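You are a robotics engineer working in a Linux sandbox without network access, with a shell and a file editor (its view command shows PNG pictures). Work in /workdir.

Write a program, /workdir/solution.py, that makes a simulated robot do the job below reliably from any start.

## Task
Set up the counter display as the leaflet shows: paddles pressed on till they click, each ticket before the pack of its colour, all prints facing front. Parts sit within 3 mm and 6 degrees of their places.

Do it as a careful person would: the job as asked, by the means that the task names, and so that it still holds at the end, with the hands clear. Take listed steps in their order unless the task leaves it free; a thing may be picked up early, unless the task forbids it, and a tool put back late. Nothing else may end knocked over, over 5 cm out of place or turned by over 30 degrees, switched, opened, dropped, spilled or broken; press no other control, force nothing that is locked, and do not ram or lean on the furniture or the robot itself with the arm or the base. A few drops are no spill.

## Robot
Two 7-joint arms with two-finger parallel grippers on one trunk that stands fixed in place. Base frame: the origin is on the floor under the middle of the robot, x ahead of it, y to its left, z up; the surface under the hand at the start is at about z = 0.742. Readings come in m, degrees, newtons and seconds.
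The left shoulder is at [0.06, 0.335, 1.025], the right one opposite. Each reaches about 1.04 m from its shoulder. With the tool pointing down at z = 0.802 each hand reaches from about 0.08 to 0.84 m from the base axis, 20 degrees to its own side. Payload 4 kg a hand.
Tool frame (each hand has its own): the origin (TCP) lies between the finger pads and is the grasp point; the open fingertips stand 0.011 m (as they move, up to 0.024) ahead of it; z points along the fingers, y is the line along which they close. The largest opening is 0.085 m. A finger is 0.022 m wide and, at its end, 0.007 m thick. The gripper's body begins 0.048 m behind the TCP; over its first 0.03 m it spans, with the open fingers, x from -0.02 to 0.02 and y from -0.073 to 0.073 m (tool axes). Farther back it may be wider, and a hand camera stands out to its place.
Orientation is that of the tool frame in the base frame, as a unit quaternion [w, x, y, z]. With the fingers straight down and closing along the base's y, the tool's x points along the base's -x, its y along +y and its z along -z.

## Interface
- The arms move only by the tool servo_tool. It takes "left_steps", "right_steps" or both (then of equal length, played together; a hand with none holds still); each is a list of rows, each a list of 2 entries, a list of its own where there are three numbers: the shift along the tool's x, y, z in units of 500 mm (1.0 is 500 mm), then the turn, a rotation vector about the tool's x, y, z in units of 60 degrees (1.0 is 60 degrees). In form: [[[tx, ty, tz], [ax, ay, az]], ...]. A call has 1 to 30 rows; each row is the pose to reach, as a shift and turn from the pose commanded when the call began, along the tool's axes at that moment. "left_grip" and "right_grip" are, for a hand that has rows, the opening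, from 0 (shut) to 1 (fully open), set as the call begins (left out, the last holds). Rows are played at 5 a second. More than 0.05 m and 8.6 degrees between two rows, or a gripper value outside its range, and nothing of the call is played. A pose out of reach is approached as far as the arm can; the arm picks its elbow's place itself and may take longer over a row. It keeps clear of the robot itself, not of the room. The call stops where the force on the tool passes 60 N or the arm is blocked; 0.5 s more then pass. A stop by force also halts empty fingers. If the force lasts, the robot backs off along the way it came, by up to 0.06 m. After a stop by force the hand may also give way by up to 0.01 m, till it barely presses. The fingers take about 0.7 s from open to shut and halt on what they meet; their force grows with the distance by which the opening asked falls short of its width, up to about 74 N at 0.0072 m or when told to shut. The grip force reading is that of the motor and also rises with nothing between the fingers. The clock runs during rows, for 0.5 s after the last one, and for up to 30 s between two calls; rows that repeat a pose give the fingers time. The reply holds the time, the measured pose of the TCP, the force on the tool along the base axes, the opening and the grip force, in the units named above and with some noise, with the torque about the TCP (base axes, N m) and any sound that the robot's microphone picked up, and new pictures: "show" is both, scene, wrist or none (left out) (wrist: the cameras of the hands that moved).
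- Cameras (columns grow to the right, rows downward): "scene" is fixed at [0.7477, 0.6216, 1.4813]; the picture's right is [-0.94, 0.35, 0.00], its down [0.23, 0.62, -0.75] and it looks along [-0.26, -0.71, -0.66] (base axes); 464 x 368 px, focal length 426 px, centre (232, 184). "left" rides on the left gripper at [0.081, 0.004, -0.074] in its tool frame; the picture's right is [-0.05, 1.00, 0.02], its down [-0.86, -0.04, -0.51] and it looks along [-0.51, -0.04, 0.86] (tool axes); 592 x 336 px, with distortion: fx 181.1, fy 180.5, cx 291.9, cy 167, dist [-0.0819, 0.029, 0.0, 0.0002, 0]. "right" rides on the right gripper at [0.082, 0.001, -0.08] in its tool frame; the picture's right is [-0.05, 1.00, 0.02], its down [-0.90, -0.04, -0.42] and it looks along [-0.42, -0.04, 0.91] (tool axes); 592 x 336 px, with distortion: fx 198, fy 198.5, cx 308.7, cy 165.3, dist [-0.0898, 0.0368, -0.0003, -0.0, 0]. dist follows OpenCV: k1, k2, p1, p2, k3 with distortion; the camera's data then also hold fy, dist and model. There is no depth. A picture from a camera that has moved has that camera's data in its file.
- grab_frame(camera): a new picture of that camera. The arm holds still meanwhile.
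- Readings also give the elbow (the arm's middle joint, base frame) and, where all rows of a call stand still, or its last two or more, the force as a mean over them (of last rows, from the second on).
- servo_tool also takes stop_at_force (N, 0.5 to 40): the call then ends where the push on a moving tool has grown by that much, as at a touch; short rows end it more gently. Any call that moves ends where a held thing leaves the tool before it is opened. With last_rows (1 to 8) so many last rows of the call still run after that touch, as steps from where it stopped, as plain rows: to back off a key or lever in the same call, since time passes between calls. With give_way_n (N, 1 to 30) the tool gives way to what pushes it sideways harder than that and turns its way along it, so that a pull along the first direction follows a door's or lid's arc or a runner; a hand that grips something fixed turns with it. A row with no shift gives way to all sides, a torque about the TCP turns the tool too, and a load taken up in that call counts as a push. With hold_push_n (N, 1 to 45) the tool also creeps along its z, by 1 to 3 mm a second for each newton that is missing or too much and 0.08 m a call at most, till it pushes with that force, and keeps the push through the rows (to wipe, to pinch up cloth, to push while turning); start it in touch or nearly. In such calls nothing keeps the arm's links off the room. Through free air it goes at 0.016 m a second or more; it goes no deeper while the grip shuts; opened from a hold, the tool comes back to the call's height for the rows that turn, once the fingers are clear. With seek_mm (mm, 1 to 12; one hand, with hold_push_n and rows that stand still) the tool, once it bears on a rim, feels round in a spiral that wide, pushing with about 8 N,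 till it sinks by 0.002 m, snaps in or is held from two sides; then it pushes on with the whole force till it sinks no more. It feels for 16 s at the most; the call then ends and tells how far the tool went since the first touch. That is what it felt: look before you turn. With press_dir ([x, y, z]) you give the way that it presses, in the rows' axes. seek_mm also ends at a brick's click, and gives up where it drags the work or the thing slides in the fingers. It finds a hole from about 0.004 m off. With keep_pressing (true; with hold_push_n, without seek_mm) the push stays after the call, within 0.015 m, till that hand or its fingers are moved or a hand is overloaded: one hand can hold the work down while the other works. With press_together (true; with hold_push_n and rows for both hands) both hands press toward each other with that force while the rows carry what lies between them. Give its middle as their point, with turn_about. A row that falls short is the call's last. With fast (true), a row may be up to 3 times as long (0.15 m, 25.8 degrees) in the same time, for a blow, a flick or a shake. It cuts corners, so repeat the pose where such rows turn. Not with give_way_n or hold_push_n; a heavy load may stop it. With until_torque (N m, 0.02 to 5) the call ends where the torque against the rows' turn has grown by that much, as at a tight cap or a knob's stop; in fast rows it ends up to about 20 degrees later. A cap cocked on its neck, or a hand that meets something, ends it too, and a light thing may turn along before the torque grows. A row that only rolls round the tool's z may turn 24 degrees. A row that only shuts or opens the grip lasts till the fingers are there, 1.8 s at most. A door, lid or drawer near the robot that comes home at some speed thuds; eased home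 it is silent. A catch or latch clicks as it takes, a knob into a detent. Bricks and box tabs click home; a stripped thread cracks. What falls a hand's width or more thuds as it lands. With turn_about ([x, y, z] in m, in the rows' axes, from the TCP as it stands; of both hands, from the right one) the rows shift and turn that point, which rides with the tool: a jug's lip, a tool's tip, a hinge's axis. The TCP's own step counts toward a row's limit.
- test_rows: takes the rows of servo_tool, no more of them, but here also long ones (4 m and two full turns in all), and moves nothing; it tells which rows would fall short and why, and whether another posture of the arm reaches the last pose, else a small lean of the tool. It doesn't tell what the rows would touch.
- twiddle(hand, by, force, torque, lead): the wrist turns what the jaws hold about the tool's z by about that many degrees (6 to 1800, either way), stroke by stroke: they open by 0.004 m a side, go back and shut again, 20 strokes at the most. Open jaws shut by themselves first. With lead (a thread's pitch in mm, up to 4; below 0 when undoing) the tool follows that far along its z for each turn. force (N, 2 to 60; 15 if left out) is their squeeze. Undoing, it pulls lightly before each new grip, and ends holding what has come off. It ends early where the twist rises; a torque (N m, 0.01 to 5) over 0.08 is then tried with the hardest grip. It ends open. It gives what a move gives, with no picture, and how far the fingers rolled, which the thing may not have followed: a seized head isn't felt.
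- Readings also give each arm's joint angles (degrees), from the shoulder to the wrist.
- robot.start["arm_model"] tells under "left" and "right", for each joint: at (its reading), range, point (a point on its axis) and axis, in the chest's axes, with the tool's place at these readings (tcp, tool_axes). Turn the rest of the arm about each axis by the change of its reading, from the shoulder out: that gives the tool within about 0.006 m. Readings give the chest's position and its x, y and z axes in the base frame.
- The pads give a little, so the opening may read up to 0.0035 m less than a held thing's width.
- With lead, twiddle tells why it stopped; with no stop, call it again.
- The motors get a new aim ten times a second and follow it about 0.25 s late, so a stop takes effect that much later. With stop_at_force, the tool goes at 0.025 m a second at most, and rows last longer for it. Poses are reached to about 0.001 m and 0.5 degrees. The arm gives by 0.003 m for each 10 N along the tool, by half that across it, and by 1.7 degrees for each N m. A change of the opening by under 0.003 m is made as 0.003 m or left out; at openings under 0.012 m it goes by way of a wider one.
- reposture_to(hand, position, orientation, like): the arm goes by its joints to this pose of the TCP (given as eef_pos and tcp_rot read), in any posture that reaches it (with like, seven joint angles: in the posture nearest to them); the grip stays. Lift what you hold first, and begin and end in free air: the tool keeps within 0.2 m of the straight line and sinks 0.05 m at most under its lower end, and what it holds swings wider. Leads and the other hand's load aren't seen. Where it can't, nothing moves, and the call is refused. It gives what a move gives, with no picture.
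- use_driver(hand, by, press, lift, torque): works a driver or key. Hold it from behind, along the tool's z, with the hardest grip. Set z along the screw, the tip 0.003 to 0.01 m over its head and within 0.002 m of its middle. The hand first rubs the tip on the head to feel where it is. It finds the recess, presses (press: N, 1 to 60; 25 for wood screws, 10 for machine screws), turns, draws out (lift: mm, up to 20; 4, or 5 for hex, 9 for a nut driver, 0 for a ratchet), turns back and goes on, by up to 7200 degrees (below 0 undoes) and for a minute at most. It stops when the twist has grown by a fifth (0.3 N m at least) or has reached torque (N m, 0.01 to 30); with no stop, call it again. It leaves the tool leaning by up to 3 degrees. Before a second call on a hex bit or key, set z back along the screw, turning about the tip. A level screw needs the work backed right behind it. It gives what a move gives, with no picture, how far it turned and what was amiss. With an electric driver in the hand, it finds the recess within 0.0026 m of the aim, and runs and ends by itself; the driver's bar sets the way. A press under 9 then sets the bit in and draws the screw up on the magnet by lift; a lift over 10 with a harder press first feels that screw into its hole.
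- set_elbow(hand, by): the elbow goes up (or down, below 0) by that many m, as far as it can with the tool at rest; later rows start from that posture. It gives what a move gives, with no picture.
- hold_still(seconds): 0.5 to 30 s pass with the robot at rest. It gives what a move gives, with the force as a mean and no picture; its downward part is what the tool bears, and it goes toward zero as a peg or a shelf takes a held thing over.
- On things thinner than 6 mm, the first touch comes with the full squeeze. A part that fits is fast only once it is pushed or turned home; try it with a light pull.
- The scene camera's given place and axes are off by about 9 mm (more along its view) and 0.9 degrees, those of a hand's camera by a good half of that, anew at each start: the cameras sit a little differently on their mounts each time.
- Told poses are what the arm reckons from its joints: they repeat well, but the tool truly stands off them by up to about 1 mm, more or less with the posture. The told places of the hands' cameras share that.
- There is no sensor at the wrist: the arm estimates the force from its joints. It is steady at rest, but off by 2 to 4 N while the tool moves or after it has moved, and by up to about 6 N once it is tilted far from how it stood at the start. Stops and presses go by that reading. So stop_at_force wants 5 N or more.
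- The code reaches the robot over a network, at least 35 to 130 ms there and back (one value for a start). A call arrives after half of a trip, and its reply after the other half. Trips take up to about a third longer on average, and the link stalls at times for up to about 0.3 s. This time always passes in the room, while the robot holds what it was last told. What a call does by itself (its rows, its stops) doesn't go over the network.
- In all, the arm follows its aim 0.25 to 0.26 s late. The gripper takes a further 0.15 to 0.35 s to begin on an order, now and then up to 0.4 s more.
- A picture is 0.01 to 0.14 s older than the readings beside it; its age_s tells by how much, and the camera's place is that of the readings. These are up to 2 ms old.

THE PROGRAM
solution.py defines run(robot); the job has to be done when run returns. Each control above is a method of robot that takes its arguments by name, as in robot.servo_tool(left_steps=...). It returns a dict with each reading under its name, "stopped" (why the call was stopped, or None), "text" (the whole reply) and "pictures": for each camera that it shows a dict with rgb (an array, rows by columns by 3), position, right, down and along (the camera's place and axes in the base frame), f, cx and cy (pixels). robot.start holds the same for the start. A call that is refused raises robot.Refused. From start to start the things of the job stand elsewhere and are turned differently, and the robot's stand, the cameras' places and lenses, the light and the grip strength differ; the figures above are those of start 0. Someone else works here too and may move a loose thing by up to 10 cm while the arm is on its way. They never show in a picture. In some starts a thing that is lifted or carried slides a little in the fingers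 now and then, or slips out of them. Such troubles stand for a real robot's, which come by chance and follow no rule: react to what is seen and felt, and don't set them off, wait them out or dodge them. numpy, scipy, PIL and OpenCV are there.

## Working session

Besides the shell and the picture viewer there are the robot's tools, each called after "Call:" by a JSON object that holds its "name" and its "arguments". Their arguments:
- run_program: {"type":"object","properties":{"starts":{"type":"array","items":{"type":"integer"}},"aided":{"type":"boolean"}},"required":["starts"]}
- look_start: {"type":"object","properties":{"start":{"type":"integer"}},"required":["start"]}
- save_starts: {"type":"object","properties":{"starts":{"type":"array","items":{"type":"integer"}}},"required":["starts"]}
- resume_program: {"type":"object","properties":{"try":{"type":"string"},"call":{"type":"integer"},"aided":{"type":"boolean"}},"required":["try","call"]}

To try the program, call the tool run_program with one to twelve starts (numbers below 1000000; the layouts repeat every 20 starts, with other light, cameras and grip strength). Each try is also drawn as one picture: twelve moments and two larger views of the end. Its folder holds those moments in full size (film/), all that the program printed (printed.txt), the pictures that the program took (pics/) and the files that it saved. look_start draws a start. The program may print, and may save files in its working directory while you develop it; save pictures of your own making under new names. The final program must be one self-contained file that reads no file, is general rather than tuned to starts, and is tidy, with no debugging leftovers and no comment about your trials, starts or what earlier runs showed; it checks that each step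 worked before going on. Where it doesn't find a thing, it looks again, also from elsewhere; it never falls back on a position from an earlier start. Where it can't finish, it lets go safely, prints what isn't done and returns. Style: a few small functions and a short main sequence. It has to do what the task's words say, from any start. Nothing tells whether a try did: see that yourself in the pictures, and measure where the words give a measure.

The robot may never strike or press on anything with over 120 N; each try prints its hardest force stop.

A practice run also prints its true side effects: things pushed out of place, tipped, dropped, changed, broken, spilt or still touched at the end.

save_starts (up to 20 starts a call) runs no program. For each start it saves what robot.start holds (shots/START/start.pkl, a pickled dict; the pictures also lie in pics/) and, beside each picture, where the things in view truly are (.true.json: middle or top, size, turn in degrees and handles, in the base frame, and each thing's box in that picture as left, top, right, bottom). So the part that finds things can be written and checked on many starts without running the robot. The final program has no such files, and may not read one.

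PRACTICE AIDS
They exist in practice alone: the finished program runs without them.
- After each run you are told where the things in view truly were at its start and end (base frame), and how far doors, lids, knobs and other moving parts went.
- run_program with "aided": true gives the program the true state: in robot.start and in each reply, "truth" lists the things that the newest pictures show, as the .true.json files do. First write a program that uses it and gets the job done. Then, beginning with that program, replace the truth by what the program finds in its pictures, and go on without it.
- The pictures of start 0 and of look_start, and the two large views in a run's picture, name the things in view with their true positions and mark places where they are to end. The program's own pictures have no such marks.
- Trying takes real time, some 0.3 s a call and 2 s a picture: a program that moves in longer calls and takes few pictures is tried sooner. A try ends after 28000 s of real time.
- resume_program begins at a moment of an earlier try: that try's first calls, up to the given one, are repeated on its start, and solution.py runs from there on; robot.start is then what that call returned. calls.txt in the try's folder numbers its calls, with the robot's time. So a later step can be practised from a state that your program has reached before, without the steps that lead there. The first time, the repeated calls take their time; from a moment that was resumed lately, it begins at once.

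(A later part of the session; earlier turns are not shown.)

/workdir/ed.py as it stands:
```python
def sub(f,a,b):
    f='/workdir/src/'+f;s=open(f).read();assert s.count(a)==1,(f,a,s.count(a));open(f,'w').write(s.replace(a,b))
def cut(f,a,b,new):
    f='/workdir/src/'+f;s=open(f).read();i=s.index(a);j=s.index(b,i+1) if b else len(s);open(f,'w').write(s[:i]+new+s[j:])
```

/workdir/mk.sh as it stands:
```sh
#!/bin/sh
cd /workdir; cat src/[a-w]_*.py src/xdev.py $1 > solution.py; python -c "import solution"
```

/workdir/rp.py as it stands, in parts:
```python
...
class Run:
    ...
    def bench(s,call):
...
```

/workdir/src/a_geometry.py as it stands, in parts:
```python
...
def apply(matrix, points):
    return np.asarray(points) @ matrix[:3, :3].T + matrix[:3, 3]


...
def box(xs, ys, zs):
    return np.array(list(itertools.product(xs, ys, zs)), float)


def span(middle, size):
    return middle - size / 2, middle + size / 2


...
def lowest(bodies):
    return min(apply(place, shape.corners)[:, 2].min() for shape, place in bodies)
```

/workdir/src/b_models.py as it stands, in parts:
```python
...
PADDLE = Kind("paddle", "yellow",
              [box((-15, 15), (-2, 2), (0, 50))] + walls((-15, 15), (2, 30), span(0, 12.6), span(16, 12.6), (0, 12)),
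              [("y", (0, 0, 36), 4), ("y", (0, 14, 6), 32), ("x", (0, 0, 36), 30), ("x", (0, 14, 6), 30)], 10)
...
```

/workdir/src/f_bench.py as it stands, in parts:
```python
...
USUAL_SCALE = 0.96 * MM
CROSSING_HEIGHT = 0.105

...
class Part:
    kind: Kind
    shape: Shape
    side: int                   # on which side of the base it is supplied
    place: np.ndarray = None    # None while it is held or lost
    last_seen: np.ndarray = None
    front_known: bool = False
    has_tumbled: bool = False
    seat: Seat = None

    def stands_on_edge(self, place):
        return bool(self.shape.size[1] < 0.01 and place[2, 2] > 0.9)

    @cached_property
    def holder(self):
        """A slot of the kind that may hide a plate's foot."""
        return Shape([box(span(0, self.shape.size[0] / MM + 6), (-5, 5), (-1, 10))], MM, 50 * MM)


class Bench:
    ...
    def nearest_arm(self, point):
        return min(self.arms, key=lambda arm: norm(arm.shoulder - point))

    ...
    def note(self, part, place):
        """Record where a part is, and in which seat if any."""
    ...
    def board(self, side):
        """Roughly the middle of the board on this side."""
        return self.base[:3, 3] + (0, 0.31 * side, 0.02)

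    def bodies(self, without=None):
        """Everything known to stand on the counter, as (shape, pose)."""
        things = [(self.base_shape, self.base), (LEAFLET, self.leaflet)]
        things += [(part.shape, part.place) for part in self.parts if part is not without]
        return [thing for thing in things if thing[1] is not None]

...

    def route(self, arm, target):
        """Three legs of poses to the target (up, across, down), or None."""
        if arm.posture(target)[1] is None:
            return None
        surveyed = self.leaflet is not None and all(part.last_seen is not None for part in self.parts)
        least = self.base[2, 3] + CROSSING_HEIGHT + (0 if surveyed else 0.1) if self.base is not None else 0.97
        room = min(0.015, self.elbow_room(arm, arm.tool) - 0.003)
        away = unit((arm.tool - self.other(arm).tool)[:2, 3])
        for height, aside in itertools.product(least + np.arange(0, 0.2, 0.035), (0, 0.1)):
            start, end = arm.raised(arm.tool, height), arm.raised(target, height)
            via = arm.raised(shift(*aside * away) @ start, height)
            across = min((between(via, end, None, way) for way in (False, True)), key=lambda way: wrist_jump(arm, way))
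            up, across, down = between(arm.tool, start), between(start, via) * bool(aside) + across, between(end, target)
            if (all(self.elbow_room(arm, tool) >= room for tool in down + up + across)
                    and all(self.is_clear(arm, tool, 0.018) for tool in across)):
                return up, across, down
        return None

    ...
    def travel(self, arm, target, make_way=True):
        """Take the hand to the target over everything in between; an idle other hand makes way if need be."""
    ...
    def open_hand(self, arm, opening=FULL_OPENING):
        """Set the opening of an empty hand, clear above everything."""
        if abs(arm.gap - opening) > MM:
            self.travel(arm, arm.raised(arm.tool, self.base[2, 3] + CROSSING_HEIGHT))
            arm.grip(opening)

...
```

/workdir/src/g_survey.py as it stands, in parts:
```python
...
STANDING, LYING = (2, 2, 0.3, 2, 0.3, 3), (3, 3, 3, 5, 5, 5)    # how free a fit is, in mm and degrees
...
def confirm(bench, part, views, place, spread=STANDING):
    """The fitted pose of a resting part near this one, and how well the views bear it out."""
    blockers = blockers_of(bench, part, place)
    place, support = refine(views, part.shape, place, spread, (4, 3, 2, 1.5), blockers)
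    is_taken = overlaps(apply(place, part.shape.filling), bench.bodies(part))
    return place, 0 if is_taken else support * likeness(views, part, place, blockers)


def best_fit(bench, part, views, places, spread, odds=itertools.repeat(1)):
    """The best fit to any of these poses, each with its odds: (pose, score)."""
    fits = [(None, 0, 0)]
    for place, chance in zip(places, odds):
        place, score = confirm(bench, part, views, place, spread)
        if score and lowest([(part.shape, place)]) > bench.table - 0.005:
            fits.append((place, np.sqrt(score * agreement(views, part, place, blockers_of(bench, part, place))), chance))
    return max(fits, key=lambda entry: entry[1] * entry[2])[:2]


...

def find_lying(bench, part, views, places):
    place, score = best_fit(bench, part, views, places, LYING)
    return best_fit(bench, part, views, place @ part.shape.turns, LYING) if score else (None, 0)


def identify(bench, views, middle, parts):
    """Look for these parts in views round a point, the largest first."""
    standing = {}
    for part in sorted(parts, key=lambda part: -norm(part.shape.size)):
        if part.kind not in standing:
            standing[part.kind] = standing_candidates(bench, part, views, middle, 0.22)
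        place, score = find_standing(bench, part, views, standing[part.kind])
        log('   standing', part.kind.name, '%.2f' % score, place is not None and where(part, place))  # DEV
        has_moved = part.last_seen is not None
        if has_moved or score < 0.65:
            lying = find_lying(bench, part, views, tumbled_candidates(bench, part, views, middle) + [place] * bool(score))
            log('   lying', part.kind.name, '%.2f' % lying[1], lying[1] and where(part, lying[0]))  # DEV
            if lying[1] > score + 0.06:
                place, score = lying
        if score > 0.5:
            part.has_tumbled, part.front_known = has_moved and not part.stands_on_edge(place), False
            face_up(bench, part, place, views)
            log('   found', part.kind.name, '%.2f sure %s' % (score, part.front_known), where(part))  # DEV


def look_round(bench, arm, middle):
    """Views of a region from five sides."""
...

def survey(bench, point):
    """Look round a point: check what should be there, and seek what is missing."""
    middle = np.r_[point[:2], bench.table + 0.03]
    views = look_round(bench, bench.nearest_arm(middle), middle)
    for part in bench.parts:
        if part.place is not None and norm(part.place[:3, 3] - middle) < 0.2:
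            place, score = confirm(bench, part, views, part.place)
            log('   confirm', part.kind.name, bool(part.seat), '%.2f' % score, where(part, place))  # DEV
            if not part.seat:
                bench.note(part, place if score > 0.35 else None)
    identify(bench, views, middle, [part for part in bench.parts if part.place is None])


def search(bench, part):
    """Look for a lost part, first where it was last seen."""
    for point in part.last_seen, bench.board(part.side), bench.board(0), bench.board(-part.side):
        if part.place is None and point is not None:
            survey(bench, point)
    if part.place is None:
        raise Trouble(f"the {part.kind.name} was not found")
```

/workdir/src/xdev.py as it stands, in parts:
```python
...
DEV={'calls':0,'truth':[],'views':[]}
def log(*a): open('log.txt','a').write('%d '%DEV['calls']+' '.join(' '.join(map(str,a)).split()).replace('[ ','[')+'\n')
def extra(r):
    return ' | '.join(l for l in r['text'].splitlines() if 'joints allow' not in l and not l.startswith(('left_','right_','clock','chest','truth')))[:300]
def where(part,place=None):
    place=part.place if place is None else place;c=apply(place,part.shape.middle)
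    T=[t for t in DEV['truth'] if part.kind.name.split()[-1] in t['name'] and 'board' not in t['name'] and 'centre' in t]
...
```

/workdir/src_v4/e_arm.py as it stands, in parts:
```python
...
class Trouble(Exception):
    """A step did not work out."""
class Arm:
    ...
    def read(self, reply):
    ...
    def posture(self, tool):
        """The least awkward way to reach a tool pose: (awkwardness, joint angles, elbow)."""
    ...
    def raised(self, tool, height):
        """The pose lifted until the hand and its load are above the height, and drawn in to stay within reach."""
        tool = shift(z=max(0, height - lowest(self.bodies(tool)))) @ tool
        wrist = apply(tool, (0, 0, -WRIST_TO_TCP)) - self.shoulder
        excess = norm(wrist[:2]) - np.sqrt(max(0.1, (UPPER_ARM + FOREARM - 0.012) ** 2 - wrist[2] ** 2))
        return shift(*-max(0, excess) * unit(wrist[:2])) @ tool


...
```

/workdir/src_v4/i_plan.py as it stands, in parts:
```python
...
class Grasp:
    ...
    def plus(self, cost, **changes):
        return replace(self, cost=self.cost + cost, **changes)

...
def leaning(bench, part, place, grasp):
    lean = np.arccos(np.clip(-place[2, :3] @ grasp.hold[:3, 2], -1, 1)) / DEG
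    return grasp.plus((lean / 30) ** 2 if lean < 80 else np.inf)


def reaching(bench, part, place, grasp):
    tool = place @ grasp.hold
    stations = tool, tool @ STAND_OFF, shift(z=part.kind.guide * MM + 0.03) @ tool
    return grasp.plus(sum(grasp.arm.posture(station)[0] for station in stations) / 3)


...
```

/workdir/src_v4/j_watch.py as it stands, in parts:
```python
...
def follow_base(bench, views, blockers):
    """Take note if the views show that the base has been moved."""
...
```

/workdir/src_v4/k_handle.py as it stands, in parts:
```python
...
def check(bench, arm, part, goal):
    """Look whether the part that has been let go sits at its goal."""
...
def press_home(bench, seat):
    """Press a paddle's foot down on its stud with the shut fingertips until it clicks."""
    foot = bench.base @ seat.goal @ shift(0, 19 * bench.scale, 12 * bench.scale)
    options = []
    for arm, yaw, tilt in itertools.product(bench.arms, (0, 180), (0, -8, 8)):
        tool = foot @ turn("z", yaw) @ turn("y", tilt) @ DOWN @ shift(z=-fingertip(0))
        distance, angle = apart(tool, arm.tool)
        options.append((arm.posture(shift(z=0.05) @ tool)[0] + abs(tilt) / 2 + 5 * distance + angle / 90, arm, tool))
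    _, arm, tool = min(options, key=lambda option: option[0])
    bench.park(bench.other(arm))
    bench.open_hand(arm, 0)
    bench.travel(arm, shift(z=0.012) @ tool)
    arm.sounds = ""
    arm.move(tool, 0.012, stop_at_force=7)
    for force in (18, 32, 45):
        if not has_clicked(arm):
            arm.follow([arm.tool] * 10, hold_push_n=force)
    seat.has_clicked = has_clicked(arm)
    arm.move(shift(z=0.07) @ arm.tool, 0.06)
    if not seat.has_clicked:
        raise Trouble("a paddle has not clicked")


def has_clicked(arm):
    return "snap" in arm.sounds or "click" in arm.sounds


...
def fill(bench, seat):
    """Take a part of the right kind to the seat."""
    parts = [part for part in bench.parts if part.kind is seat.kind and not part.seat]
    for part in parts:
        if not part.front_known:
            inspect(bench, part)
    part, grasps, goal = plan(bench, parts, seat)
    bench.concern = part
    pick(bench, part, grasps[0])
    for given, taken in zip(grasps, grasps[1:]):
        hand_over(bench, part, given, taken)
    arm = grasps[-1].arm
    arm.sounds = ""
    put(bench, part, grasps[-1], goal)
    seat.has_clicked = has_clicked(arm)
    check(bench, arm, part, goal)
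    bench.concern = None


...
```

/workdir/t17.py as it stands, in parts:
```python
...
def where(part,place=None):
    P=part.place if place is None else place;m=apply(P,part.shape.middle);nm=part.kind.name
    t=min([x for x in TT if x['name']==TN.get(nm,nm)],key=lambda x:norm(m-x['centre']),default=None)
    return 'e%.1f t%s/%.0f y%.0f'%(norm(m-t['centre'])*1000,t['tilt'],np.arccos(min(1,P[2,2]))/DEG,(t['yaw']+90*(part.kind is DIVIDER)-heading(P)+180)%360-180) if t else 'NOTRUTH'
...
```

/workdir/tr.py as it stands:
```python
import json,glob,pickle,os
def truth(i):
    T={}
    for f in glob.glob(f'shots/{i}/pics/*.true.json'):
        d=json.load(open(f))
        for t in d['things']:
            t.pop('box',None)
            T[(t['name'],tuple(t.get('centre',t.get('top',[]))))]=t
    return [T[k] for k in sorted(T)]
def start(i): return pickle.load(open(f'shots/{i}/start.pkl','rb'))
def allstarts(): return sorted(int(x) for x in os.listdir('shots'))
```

```bash
cd /workdir && cat > /tmp/e4.py <<'E'
from ed import *
sub('g_survey.py',"        if score and lowest(","        if score > 0 and lowest(")
cut('g_survey.py','def find_lying','def identify','''def find_lying(bench, part, views, places):
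    """The part near one of these poses, whichever way up fits best; in doubt, upright."""
    place, score = best_fit(bench, part, views, places, LYING)
    places = [place @ turned for turned in part.shape.turns if score]
    return best_fit(bench, part, views, places, LYING, [1 + 0.05 * place[2, 2] for place in places])


''')
sub('g_survey.py',"""        if score > 0.5:
""","""        part.searches += 1
        if score > max(0.38, 0.52 - 0.015 * part.searches):
""")
sub('f_bench.py',"    seat: Seat = None\n","    seat: Seat = None\n    searches: int = 0\n    tried: tuple = ()           # grasps that have not brought it to its seat\n")
cut('g_survey.py','def survey','def search','''def survey(bench, point):
    """Look round a point: check what should be there, and seek what is missing."""
    middle, half_seen = np.r_[point[:2], bench.table + 0.03], {}
    views = look_round(bench, bench.nearest_arm(middle), middle)
    if views and norm(middle - bench.base[:3, 3]) < 0.3:
        follow_base(bench, views, bench.bodies()[1:])
    for part in bench.parts:
        if part.place is not None and norm(part.last_seen - middle) < 0.2 and not (part.seat and part.seat.has_clicked):
            place, score = confirm(bench, part, views, part.place)
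            log('   confirm', part.kind.name, bool(part.seat), '%.2f' % score, where(part, place))  # DEV
            if part.seat and score > 0.2:
                place = half_seen[part] = part.place
            bench.note(part, place if score > 0.35 else None)
    identify(bench, views, middle, [part for part in bench.parts if part.place is None])
    for part, place in half_seen.items():
        if part.place is None:
            bench.note(part, place)


''')
cut('g_survey.py','def search',None,'''def search(bench, part):
    """Look for a lost part all over the counter, first near where it was last seen."""
    start = bench.board(part.side) if part.last_seen is None else part.last_seen
    points = [bench.board(side) + (ahead, 0, 0) for side in (-1.2, -0.4, 0.4, 1.2) for ahead in (-0.12, 0.08)]
    for point in [start] + sorted(points, key=lambda point: norm(point - start)):
        survey(bench, point)
        if part.place is not None:
            return
    raise Trouble(f"the {part.kind.name} was not found")
''')
sub('f_bench.py',"""        surveyed = self.leaflet is not None and all(part.last_seen is not None for part in self.parts)
        least = self.base[2, 3] + CROSSING_HEIGHT + (0 if surveyed else 0.1) if self.base is not None else 0.97
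""","")
sub('f_bench.py',"itertools.product(least + np.arange(0, 0.2, 0.035), (0, 0.1))","itertools.product(self.safe_height(arm) + np.r_[0, 0.012, 0.035:0.22:0.035], (0, 0.1))")
sub('f_bench.py',"    def route(self",'''    def safe_height(self, arm):
        """The least height at which to cross the counter: low with a load, high while a part may stand anywhere."""
        if self.base is None:
            return 0.97
        held = [arm.part for arm in self.arms]
        if not self.parts or any(part.place is None and part not in held for part in self.parts):
            return self.base[2, 3] + CROSSING_HEIGHT + 0.1
        return self.base[2, 3] + (CARRYING_HEIGHT if arm.part and not arm.part.kind.is_soft else CROSSING_HEIGHT)

    def route(self''')
sub('f_bench.py',"CROSSING_HEIGHT = 0.105","CROSSING_HEIGHT, CARRYING_HEIGHT = 0.105, 0.064")
sub('f_bench.py',"self.travel(arm, arm.raised(arm.tool, self.base[2, 3] + CROSSING_HEIGHT))","self.travel(arm, arm.raised(arm.tool, self.safe_height(arm)))")
sub('i_plan.py',"""    return grasp.plus((lean / 30) ** 2 if lean < 80 else np.inf)""","""    repeats = sum(old.arm is grasp.arm and norm(old.hold - grasp.hold) < 0.6 for old in part.tried)
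    return grasp.plus((lean / 30) ** 2 + 0.5 * repeats ** 3 if lean < 80 else np.inf)""")
sub('i_plan.py',"""    return grasp.plus(sum(grasp.arm.posture(station)[0] for station in stations) / 3)""","""    across = max(0, -apply(tool, (0, 0, -0.1))[1] * grasp.arm.outward - 0.22) / 0.05
    return grasp.plus(sum(grasp.arm.posture(station)[0] for station in stations) / 3 + across ** 2)""")
sub('k_handle.py',"    bench.concern = part\n","    bench.concern, part.tried = part, (*part.tried, *grasps)\n")
sub('k_handle.py',"    seat.has_clicked = has_clicked(arm)\n    check(","    seat.has_clicked = seat.kind is PADDLE and has_clicked(arm)\n    check(")
E
PYTHONPATH=. python /tmp/e4.py && ./mk.sh && cat mock.py | head -90 && python - <<'E'
from tr import *
for i in range(20):
    T={t['name']:t for t in truth(i)}
    print(i,[ (n[:5],[round(x,2) for x in T[n]['centre'][:2]]) for n in T if 'board' in n or 'base' in n], round([T[n]['yaw'] for n in T if 'base' in n][0]))
E
```

```text
"""offline mock: python mock.py START [drop:NAME:rx:ry:yaw:x:y ...]  (x,y mm in base frame)"""
import sys,os,pickle,types,time
os.environ['OMP_NUM_THREADS']='1'
from tr import truth,start
import solution as S
from solution import *
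COL=dict(white=(190,190,185),yellow=(200,170,30),orange=(215,110,40),green=(50,150,85),blue=(40,90,190),red=(180,35,30))
NAMES={'cell pack':pack('orange'),'tea light pack':pack('green'),'night bulb pack':pack('blue'),'orange ticket':ticket('orange'),'green ticket':ticket('green'),'blue ticket':ticket('blue'),'header sign':SIGN,'divider':DIVIDER,'front fence':FENCE,'paddle':PADDLE}
O=types.SimpleNamespace
class Mock:
    class Refused(Exception): pass
    def __init__(s,n,drops):
        s.start=st=start(n);T=truth(n);s.t=0;s.drops=drops;s.sc=sc=[t['size'][0]/240 for t in T if t['name']=='front fence'][0];s.parts=[];s.rays={}
        s.arms={k:Arm(s,k) for k in('left','right')};s.hold={};s.lens={k:dict(st['pictures'][k]) for k in s.arms}
        for t in T:
            if t['name'] in NAMES:
                k=NAMES[t['name']];sh=Shape(k.solids,sc);P=shift(*t['centre'])@turn('z',t['yaw']+90*(k is DIVIDER))@turn('y',90*(t['tilt']>45))@shift(*-sh.middle)
                pr=[box(xs,(y*1.001,y+np.sign(y)*.1),zs) for xs,y,zs,p in k.prints if p>0]
                s.parts.append(O(name=t['name'],kind=k,shape=sh,T=P,draw=[(sh,COL[k.colour])]+([(Shape(pr,sc),(225,225,225))] if pr else [])))
        z=min(lowest([(p.shape,p.T)]) for p in s.parts);s.table=z-8*sc
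        for p in s.parts: p.T=shift(z=z-lowest([(p.shape,p.T)]))@p.T
        t=[t for t in T if t['name']=='display base'];t=t[0] if t else dict(centre=np.mean([p.T[:3,3] for p in s.parts],0)-(0,.02,0),yaw=-100)
        s.base=shift(*t['centre'][:2],s.table+11.5*sc)@turn('z',t['yaw']);so=base_solids(('orange','green','blue'));s.bs=Shape(so,sc)
        L=shift(s.base[0,3]+.26,s.base[1,3]-.03,s.table)@turn('z',-95)
        s.fixed=[(Shape(so[:1]+so[19:],sc),s.base,(70,75,80)),(Shape(so[1:19],sc),s.base,(125,135,142)),(LEAFLET,L,(235,235,235))]
        s.fixed+=[(Shape([apply(LEAFLET_FACE,box((108+30*i,130+30*i),(-.5,0),(40,60))*MM)],1),L,COL[c]) for i,c in enumerate(PACKS)]
        for side in(0,1):
            c=np.array([p.T[:2,3] for p in s.parts if bool(p.kind.prints)==side]);c=(c.max(0)+c.min(0))/2;s.fixed.append((Shape([box((-135,135),(-135,135),(0,8))],sc),shift(*c,s.table),(110,115,120)))
        for k in s.arms: st['pictures'][k]=s.render(k)
    def render(s,k):
        a=s.arms[k];L=s.lens[k];cam=a.tool@a.mount;v=View(a,L);Q=2
        if k not in s.rays:
            g=(np.stack(np.meshgrid(np.arange(592*Q),np.arange(336*Q)),-1)-.5)/Q
            u=(g-(L['cx'],L['cy']))/(L['f'],L['fy']);x=u.copy()
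            for _ in range(12): r2=np.minimum((x*x).sum(-1,keepdims=True),2.2);x=u/(1+r2*(L['dist'][0]+r2*L['dist'][1]))
            s.rays[k]=np.dstack([x,np.ones(x.shape[:2])]).astype('f4')
        R=s.rays[k];dz=R@cam[2,:3].astype('f4');depth=np.where(dz<0,(s.table-cam[2,3])/np.minimum(dz,-1e-6),9).astype('f4');im=np.empty(R.shape,'f4');im[:]=(150,135,110)
        for sh,P,c in s.fixed+[(sh,p.T,c) for p in s.parts for sh,c in p.draw]+[(hand_shape(round(b.gap,3)),b.tool,(35,35,35)) for b in s.arms.values()]:
            rel=inv(cam)@P;I=inv(rel)
            for sol,pl in zip(sh.solids,sh.planes):
                q=apply(rel,sol)
                if q[:,2].max()<.02: continue
                px=v.pixels(q)*Q;lo=np.clip(px.min(0)-12,0,(592*Q,336*Q)).astype(int);hi=np.clip(px.max(0)+12,0,(592*Q,336*Q)).astype(int)
                if (hi<=lo).any(): continue
                w=np.s_[lo[1]:hi[1],lo[0]:hi[0]];rate=np.tensordot((pl[:,:3]@I[:3,:3]).astype('f4'),R[w],(1,2))+1e-9;t=-(pl[:,:3]@I[:3,3]+pl[:,3]).astype('f4')[:,None,None]/rate
                tin=np.where(rate<0,t,0);t0=tin.max(0);hit=(t0>0)&(t0<np.where(rate>0,t,9).min(0))&(t0<depth[w])
                depth[w][hit]=t0[hit];im[w][hit]=(.68+.32*(pl[:,:3]@P[:3,:3].T@(-.35,.25,.9)))[tin[:,hit].argmax(0)][:,None]*c
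        im=cv2.resize(im,(592,336),interpolation=cv2.INTER_AREA)
        return {**L,'rgb':np.clip(im+np.random.normal(0,1.5,im.shape),0,255).astype('u1'),'position':cam[:3,3],'right':cam[:3,0],'down':cam[:3,1],'along':cam[:3,2]}
    def reply(s,**k):
        r=dict(clock=round(s.t,1),stopped=None,text='');r.update(k);r['text']=str(r['stopped'] or '')
        for n,a in s.arms.items():
            c,j,e=a.posture(a.tool)
            if j is not None: a.joints,a.elbow=j,e
            r.update({n+'_eef_pos':a.tool[:3,3].copy(),n+'_tcp_rot':np.roll(Rotation.from_matrix(a.tool[:3,:3]).as_quat(),1),n+'_finger_gap':a.gap,n+'_grip_force':0,n+'_contact_force':[0,0,0],n+'_joint angles':a.joints,n+'_elbow':a.elbow})
        return r
    def grab_frame(s,camera): return dict(pictures={camera:s.render(camera)},truth=[dict(name=p.name,centre=apply(p.T,p.shape.middle),yaw=heading(p.T)-90*(p.kind is DIVIDER),tilt=round(np.arccos(np.clip(p.T[2,2],-1,1))/DEG)) for p in s.parts])
    def hold_still(s,seconds): s.t+=seconds;return s.reply()
    def go(s,n,T):
        a=s.arms[n];a.tool=T
        if n in s.hold: p,h=s.hold[n];p.T=T@h
        held=[p for p,_ in s.hold.values()];me=hand_bodies(T,a.gap);o=s.arms['left' if n=='right' else 'right']
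        for name,sh,P in [(p.name,p.shape,p.T) for p in s.parts if not any(p is q for q in held)]+[('base',s.bs,s.base),('leaflet',LEAFLET,s.fixed[2][1])]+[('hand',*b) for b in hand_bodies(o.tool,o.gap)]:
            d=clearance(me+([(s.hold[n][0].shape,s.hold[n][0].T)] if n in s.hold and name!='hand' else []),[(sh,P)],.001)
            if d<-.0015: S.log('MOCKHIT',n,name,'%.1f'%(d*1000))
        if lowest(me)<s.table-.002: S.log('MOCKHIT table')
    def reposture_to(s,hand,position,orientation,like=None): s.t+=5;s.go(hand,pose(position,Rotation.from_quat(np.roll(orientation,-1)).as_matrix()));return s.reply()
    def servo_tool(s,**k):
        n='left' if 'left_steps' in k else 'right';a=s.arms[n];rows=k[n+'_steps'];T0=a.tool;s.t+=.5+.2*len(rows)
        P=[T0@twist(np.r_[np.multiply(t,.5),np.multiply(r,60*DEG)]) for t,r in rows]
        if not 0<len(rows)<=30 or any(apart(x,y)[0]>.05 or apart(x,y)[1]>8.6 for x,y in zip([T0]+P,P)): raise s.Refused('rows')
        if n+'_grip' in k:
            g=k[n+'_grip']*.085
            if g>a.gap: s.hold.pop(n,None)
            else:
                pad=apply(T0,box(np.arange(-10,11,2),np.arange(-a.gap/2,a.gap/2,.0002)/MM,fingertip(g)/MM-np.arange(0,36,1.5))*MM)
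                for p in s.parts:
                    if norm(p.T[:3,3]-T0[:3,3])>.25: continue
                    y=apply(inv(T0),pad[p.shape.distance(apply(inv(p.T),pad))<0])[:,1]
                    if len(y) and np.ptp(y)+.0003>g: g=np.ptp(y);s.hold[n]=p,shift(y=-(y.max()+y.min())/2)@inv(T0)@p.T;break
            a.gap=g
        for T in P:
            s.go(n,T)
            for d in s.drops:
                if n in s.hold and d[0] in s.hold[n][0].name and lowest([(s.hold[n][0].shape,s.hold[n][0].T)])>s.table+.06:
                    p,_=s.hold.pop(n);s.drops.remove(d);rx,ry,yaw,x,y,z=map(float,d[1:]);p.T=s.base@shift(x*MM,y*MM,z*s.sc)@turn('z',yaw)@resting(p.shape,turn('x',rx)@turn('y',ry))
                    a.gap*='pack' in p.name;return s.reply(stopped='the held thing left the tool')
        return s.reply(**({'heard':'snap'} if k.get('hold_push_n',0)>20 else {}))
if __name__=='__main__':
    n=int(sys.argv[1]);m=Mock(n,[a.split(':') for a in sys.argv[2:]]);d=f'/tmp/mock{n}';os.system(f'rm -rf {d};mkdir {d}');os.chdir(d);t=time.time()Traceback (most recent call last):
  File "<stdin>", line 4, in <module>
IndexError: list index out of range
```

```bash
cd /workdir && python - <<'E'
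s=open('mock.py').read()
s=s.replace("pr=[box(xs,(y*1.001,y+np.sign(y)*.1),zs) for xs,y,zs,p in k.prints if p>0]","lo,hi=np.min(k.solids[0],0),np.max(k.solids[0],0);pr=[box(span(0,w*2*hi[0]),(f*hi[1]*1.001,f*(hi[1]+.1)),span(lo[2]+(hi-lo)[2]*(b+u)/2,(hi-lo)[2]*(u-b)*l)) for f,w,b,u,l in k.prints]")
open('mock.py','w').write(s)
from tr import *
for i in range(20):
    T={t['name']:t for t in truth(i)}
    print(i,*[ '%s %.2f %.2f %d'%(n[:5],*T[n]['centre'][:2],T[n]['yaw']) for n in T if 'board' in n or 'base' in n],sep=' | ')
E
(python mock.py 0 divider:90:0:30:-40:-170:-11.5 "green ticket:90:0:20:30:-160:-11.5" > /tmp/a.txt 2>&1 & python mock.py 7 paddle:90:0:30:-40:-170:-11.5 "blue pack:90:0:20:30:-160:-11.5" > /tmp/b.txt 2>&1; wait); cat /tmp/a.txt /tmp/b.txt
```

```text
0 | divid 0.61 0.13 -112
1 | divid 0.58 0.15 -72
2 | divid 0.65 0.24 -104
3 | goods 0.58 -0.39 -103
4 | divid 0.55 0.34 -85
5 | divid 0.54 0.23 -92
6 | displ 0.58 0.06 -79
7 | divid 0.66 0.29 -78
8 | goods 0.51 -0.52 -84
9 | divid 0.53 0.24 -117
10 | goods 0.66 -0.45 -107
11 | goods 0.56 -0.46 -84
12 | divid 0.53 0.37 -82
13 | divid 0.54 0.28 -69
14 | goods 0.44 -0.54 -94
15 | divid 0.59 0.21 -68
16 | goods 0.59 -0.32 -82
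17 | divid 0.54 0.32 -92
18 | divid 0.56 0.19 -102
19 | goods 0.42 -0.52 -123
Setback: the divider is not in the hand
Setback: the green ticket is not in the hand
Setback: the green ticket does not sit in its place
The display is set up.
sim 1115 s, cpu 184 s hits 15
blue tick [ 80 -92  -1] 0; cell pack [-80 -37  -1] -0; divider [112   5  -1] 90; divider [48  5 -1] 90; divider [-48   5  -1] 90; divider [-112    5   -1] 90; front fen [  0 -66  -1] -0; green tic [  0 -92  -1] 0; header si [ 0 87 -1] 0; night bul [ 80 -23  -1] 0; orange ti [-80 -92  -1] 0; paddle [-80 -24  -1] 0; paddle [ 0 -4 -1] 0; paddle [80  4 -1] 0; tea light [  0 -27  -1] 0
Setback: the paddle is not in the hand
The display is set up.
sim 902 s, cpu 168 s hits 16
blue tick [ 80 -92  -1] 0; cell pack [-80 -37  -1] -0; divider [112   5  -1] 90; divider [48  5 -1] 90; divider [-48   5  -1] 90; divider [-112    5   -1] 90; front fen [  0 -66  -1] -0; green tic [  0 -92  -1] 0; header si [ 0 87 -1] 0; night bul [ 80 -23  -1] -0; orange ti [-80 -92  -1] 0; paddle [ 0 -4 -1] -0; paddle [80  4 -1] 0; paddle [-80 -24  -1] -0; tea light [  0 -27  -1] -0
```

```bash
cd /workdir && ./mk.sh && grep -c DROPCFG solution.py
```

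```text
0
```

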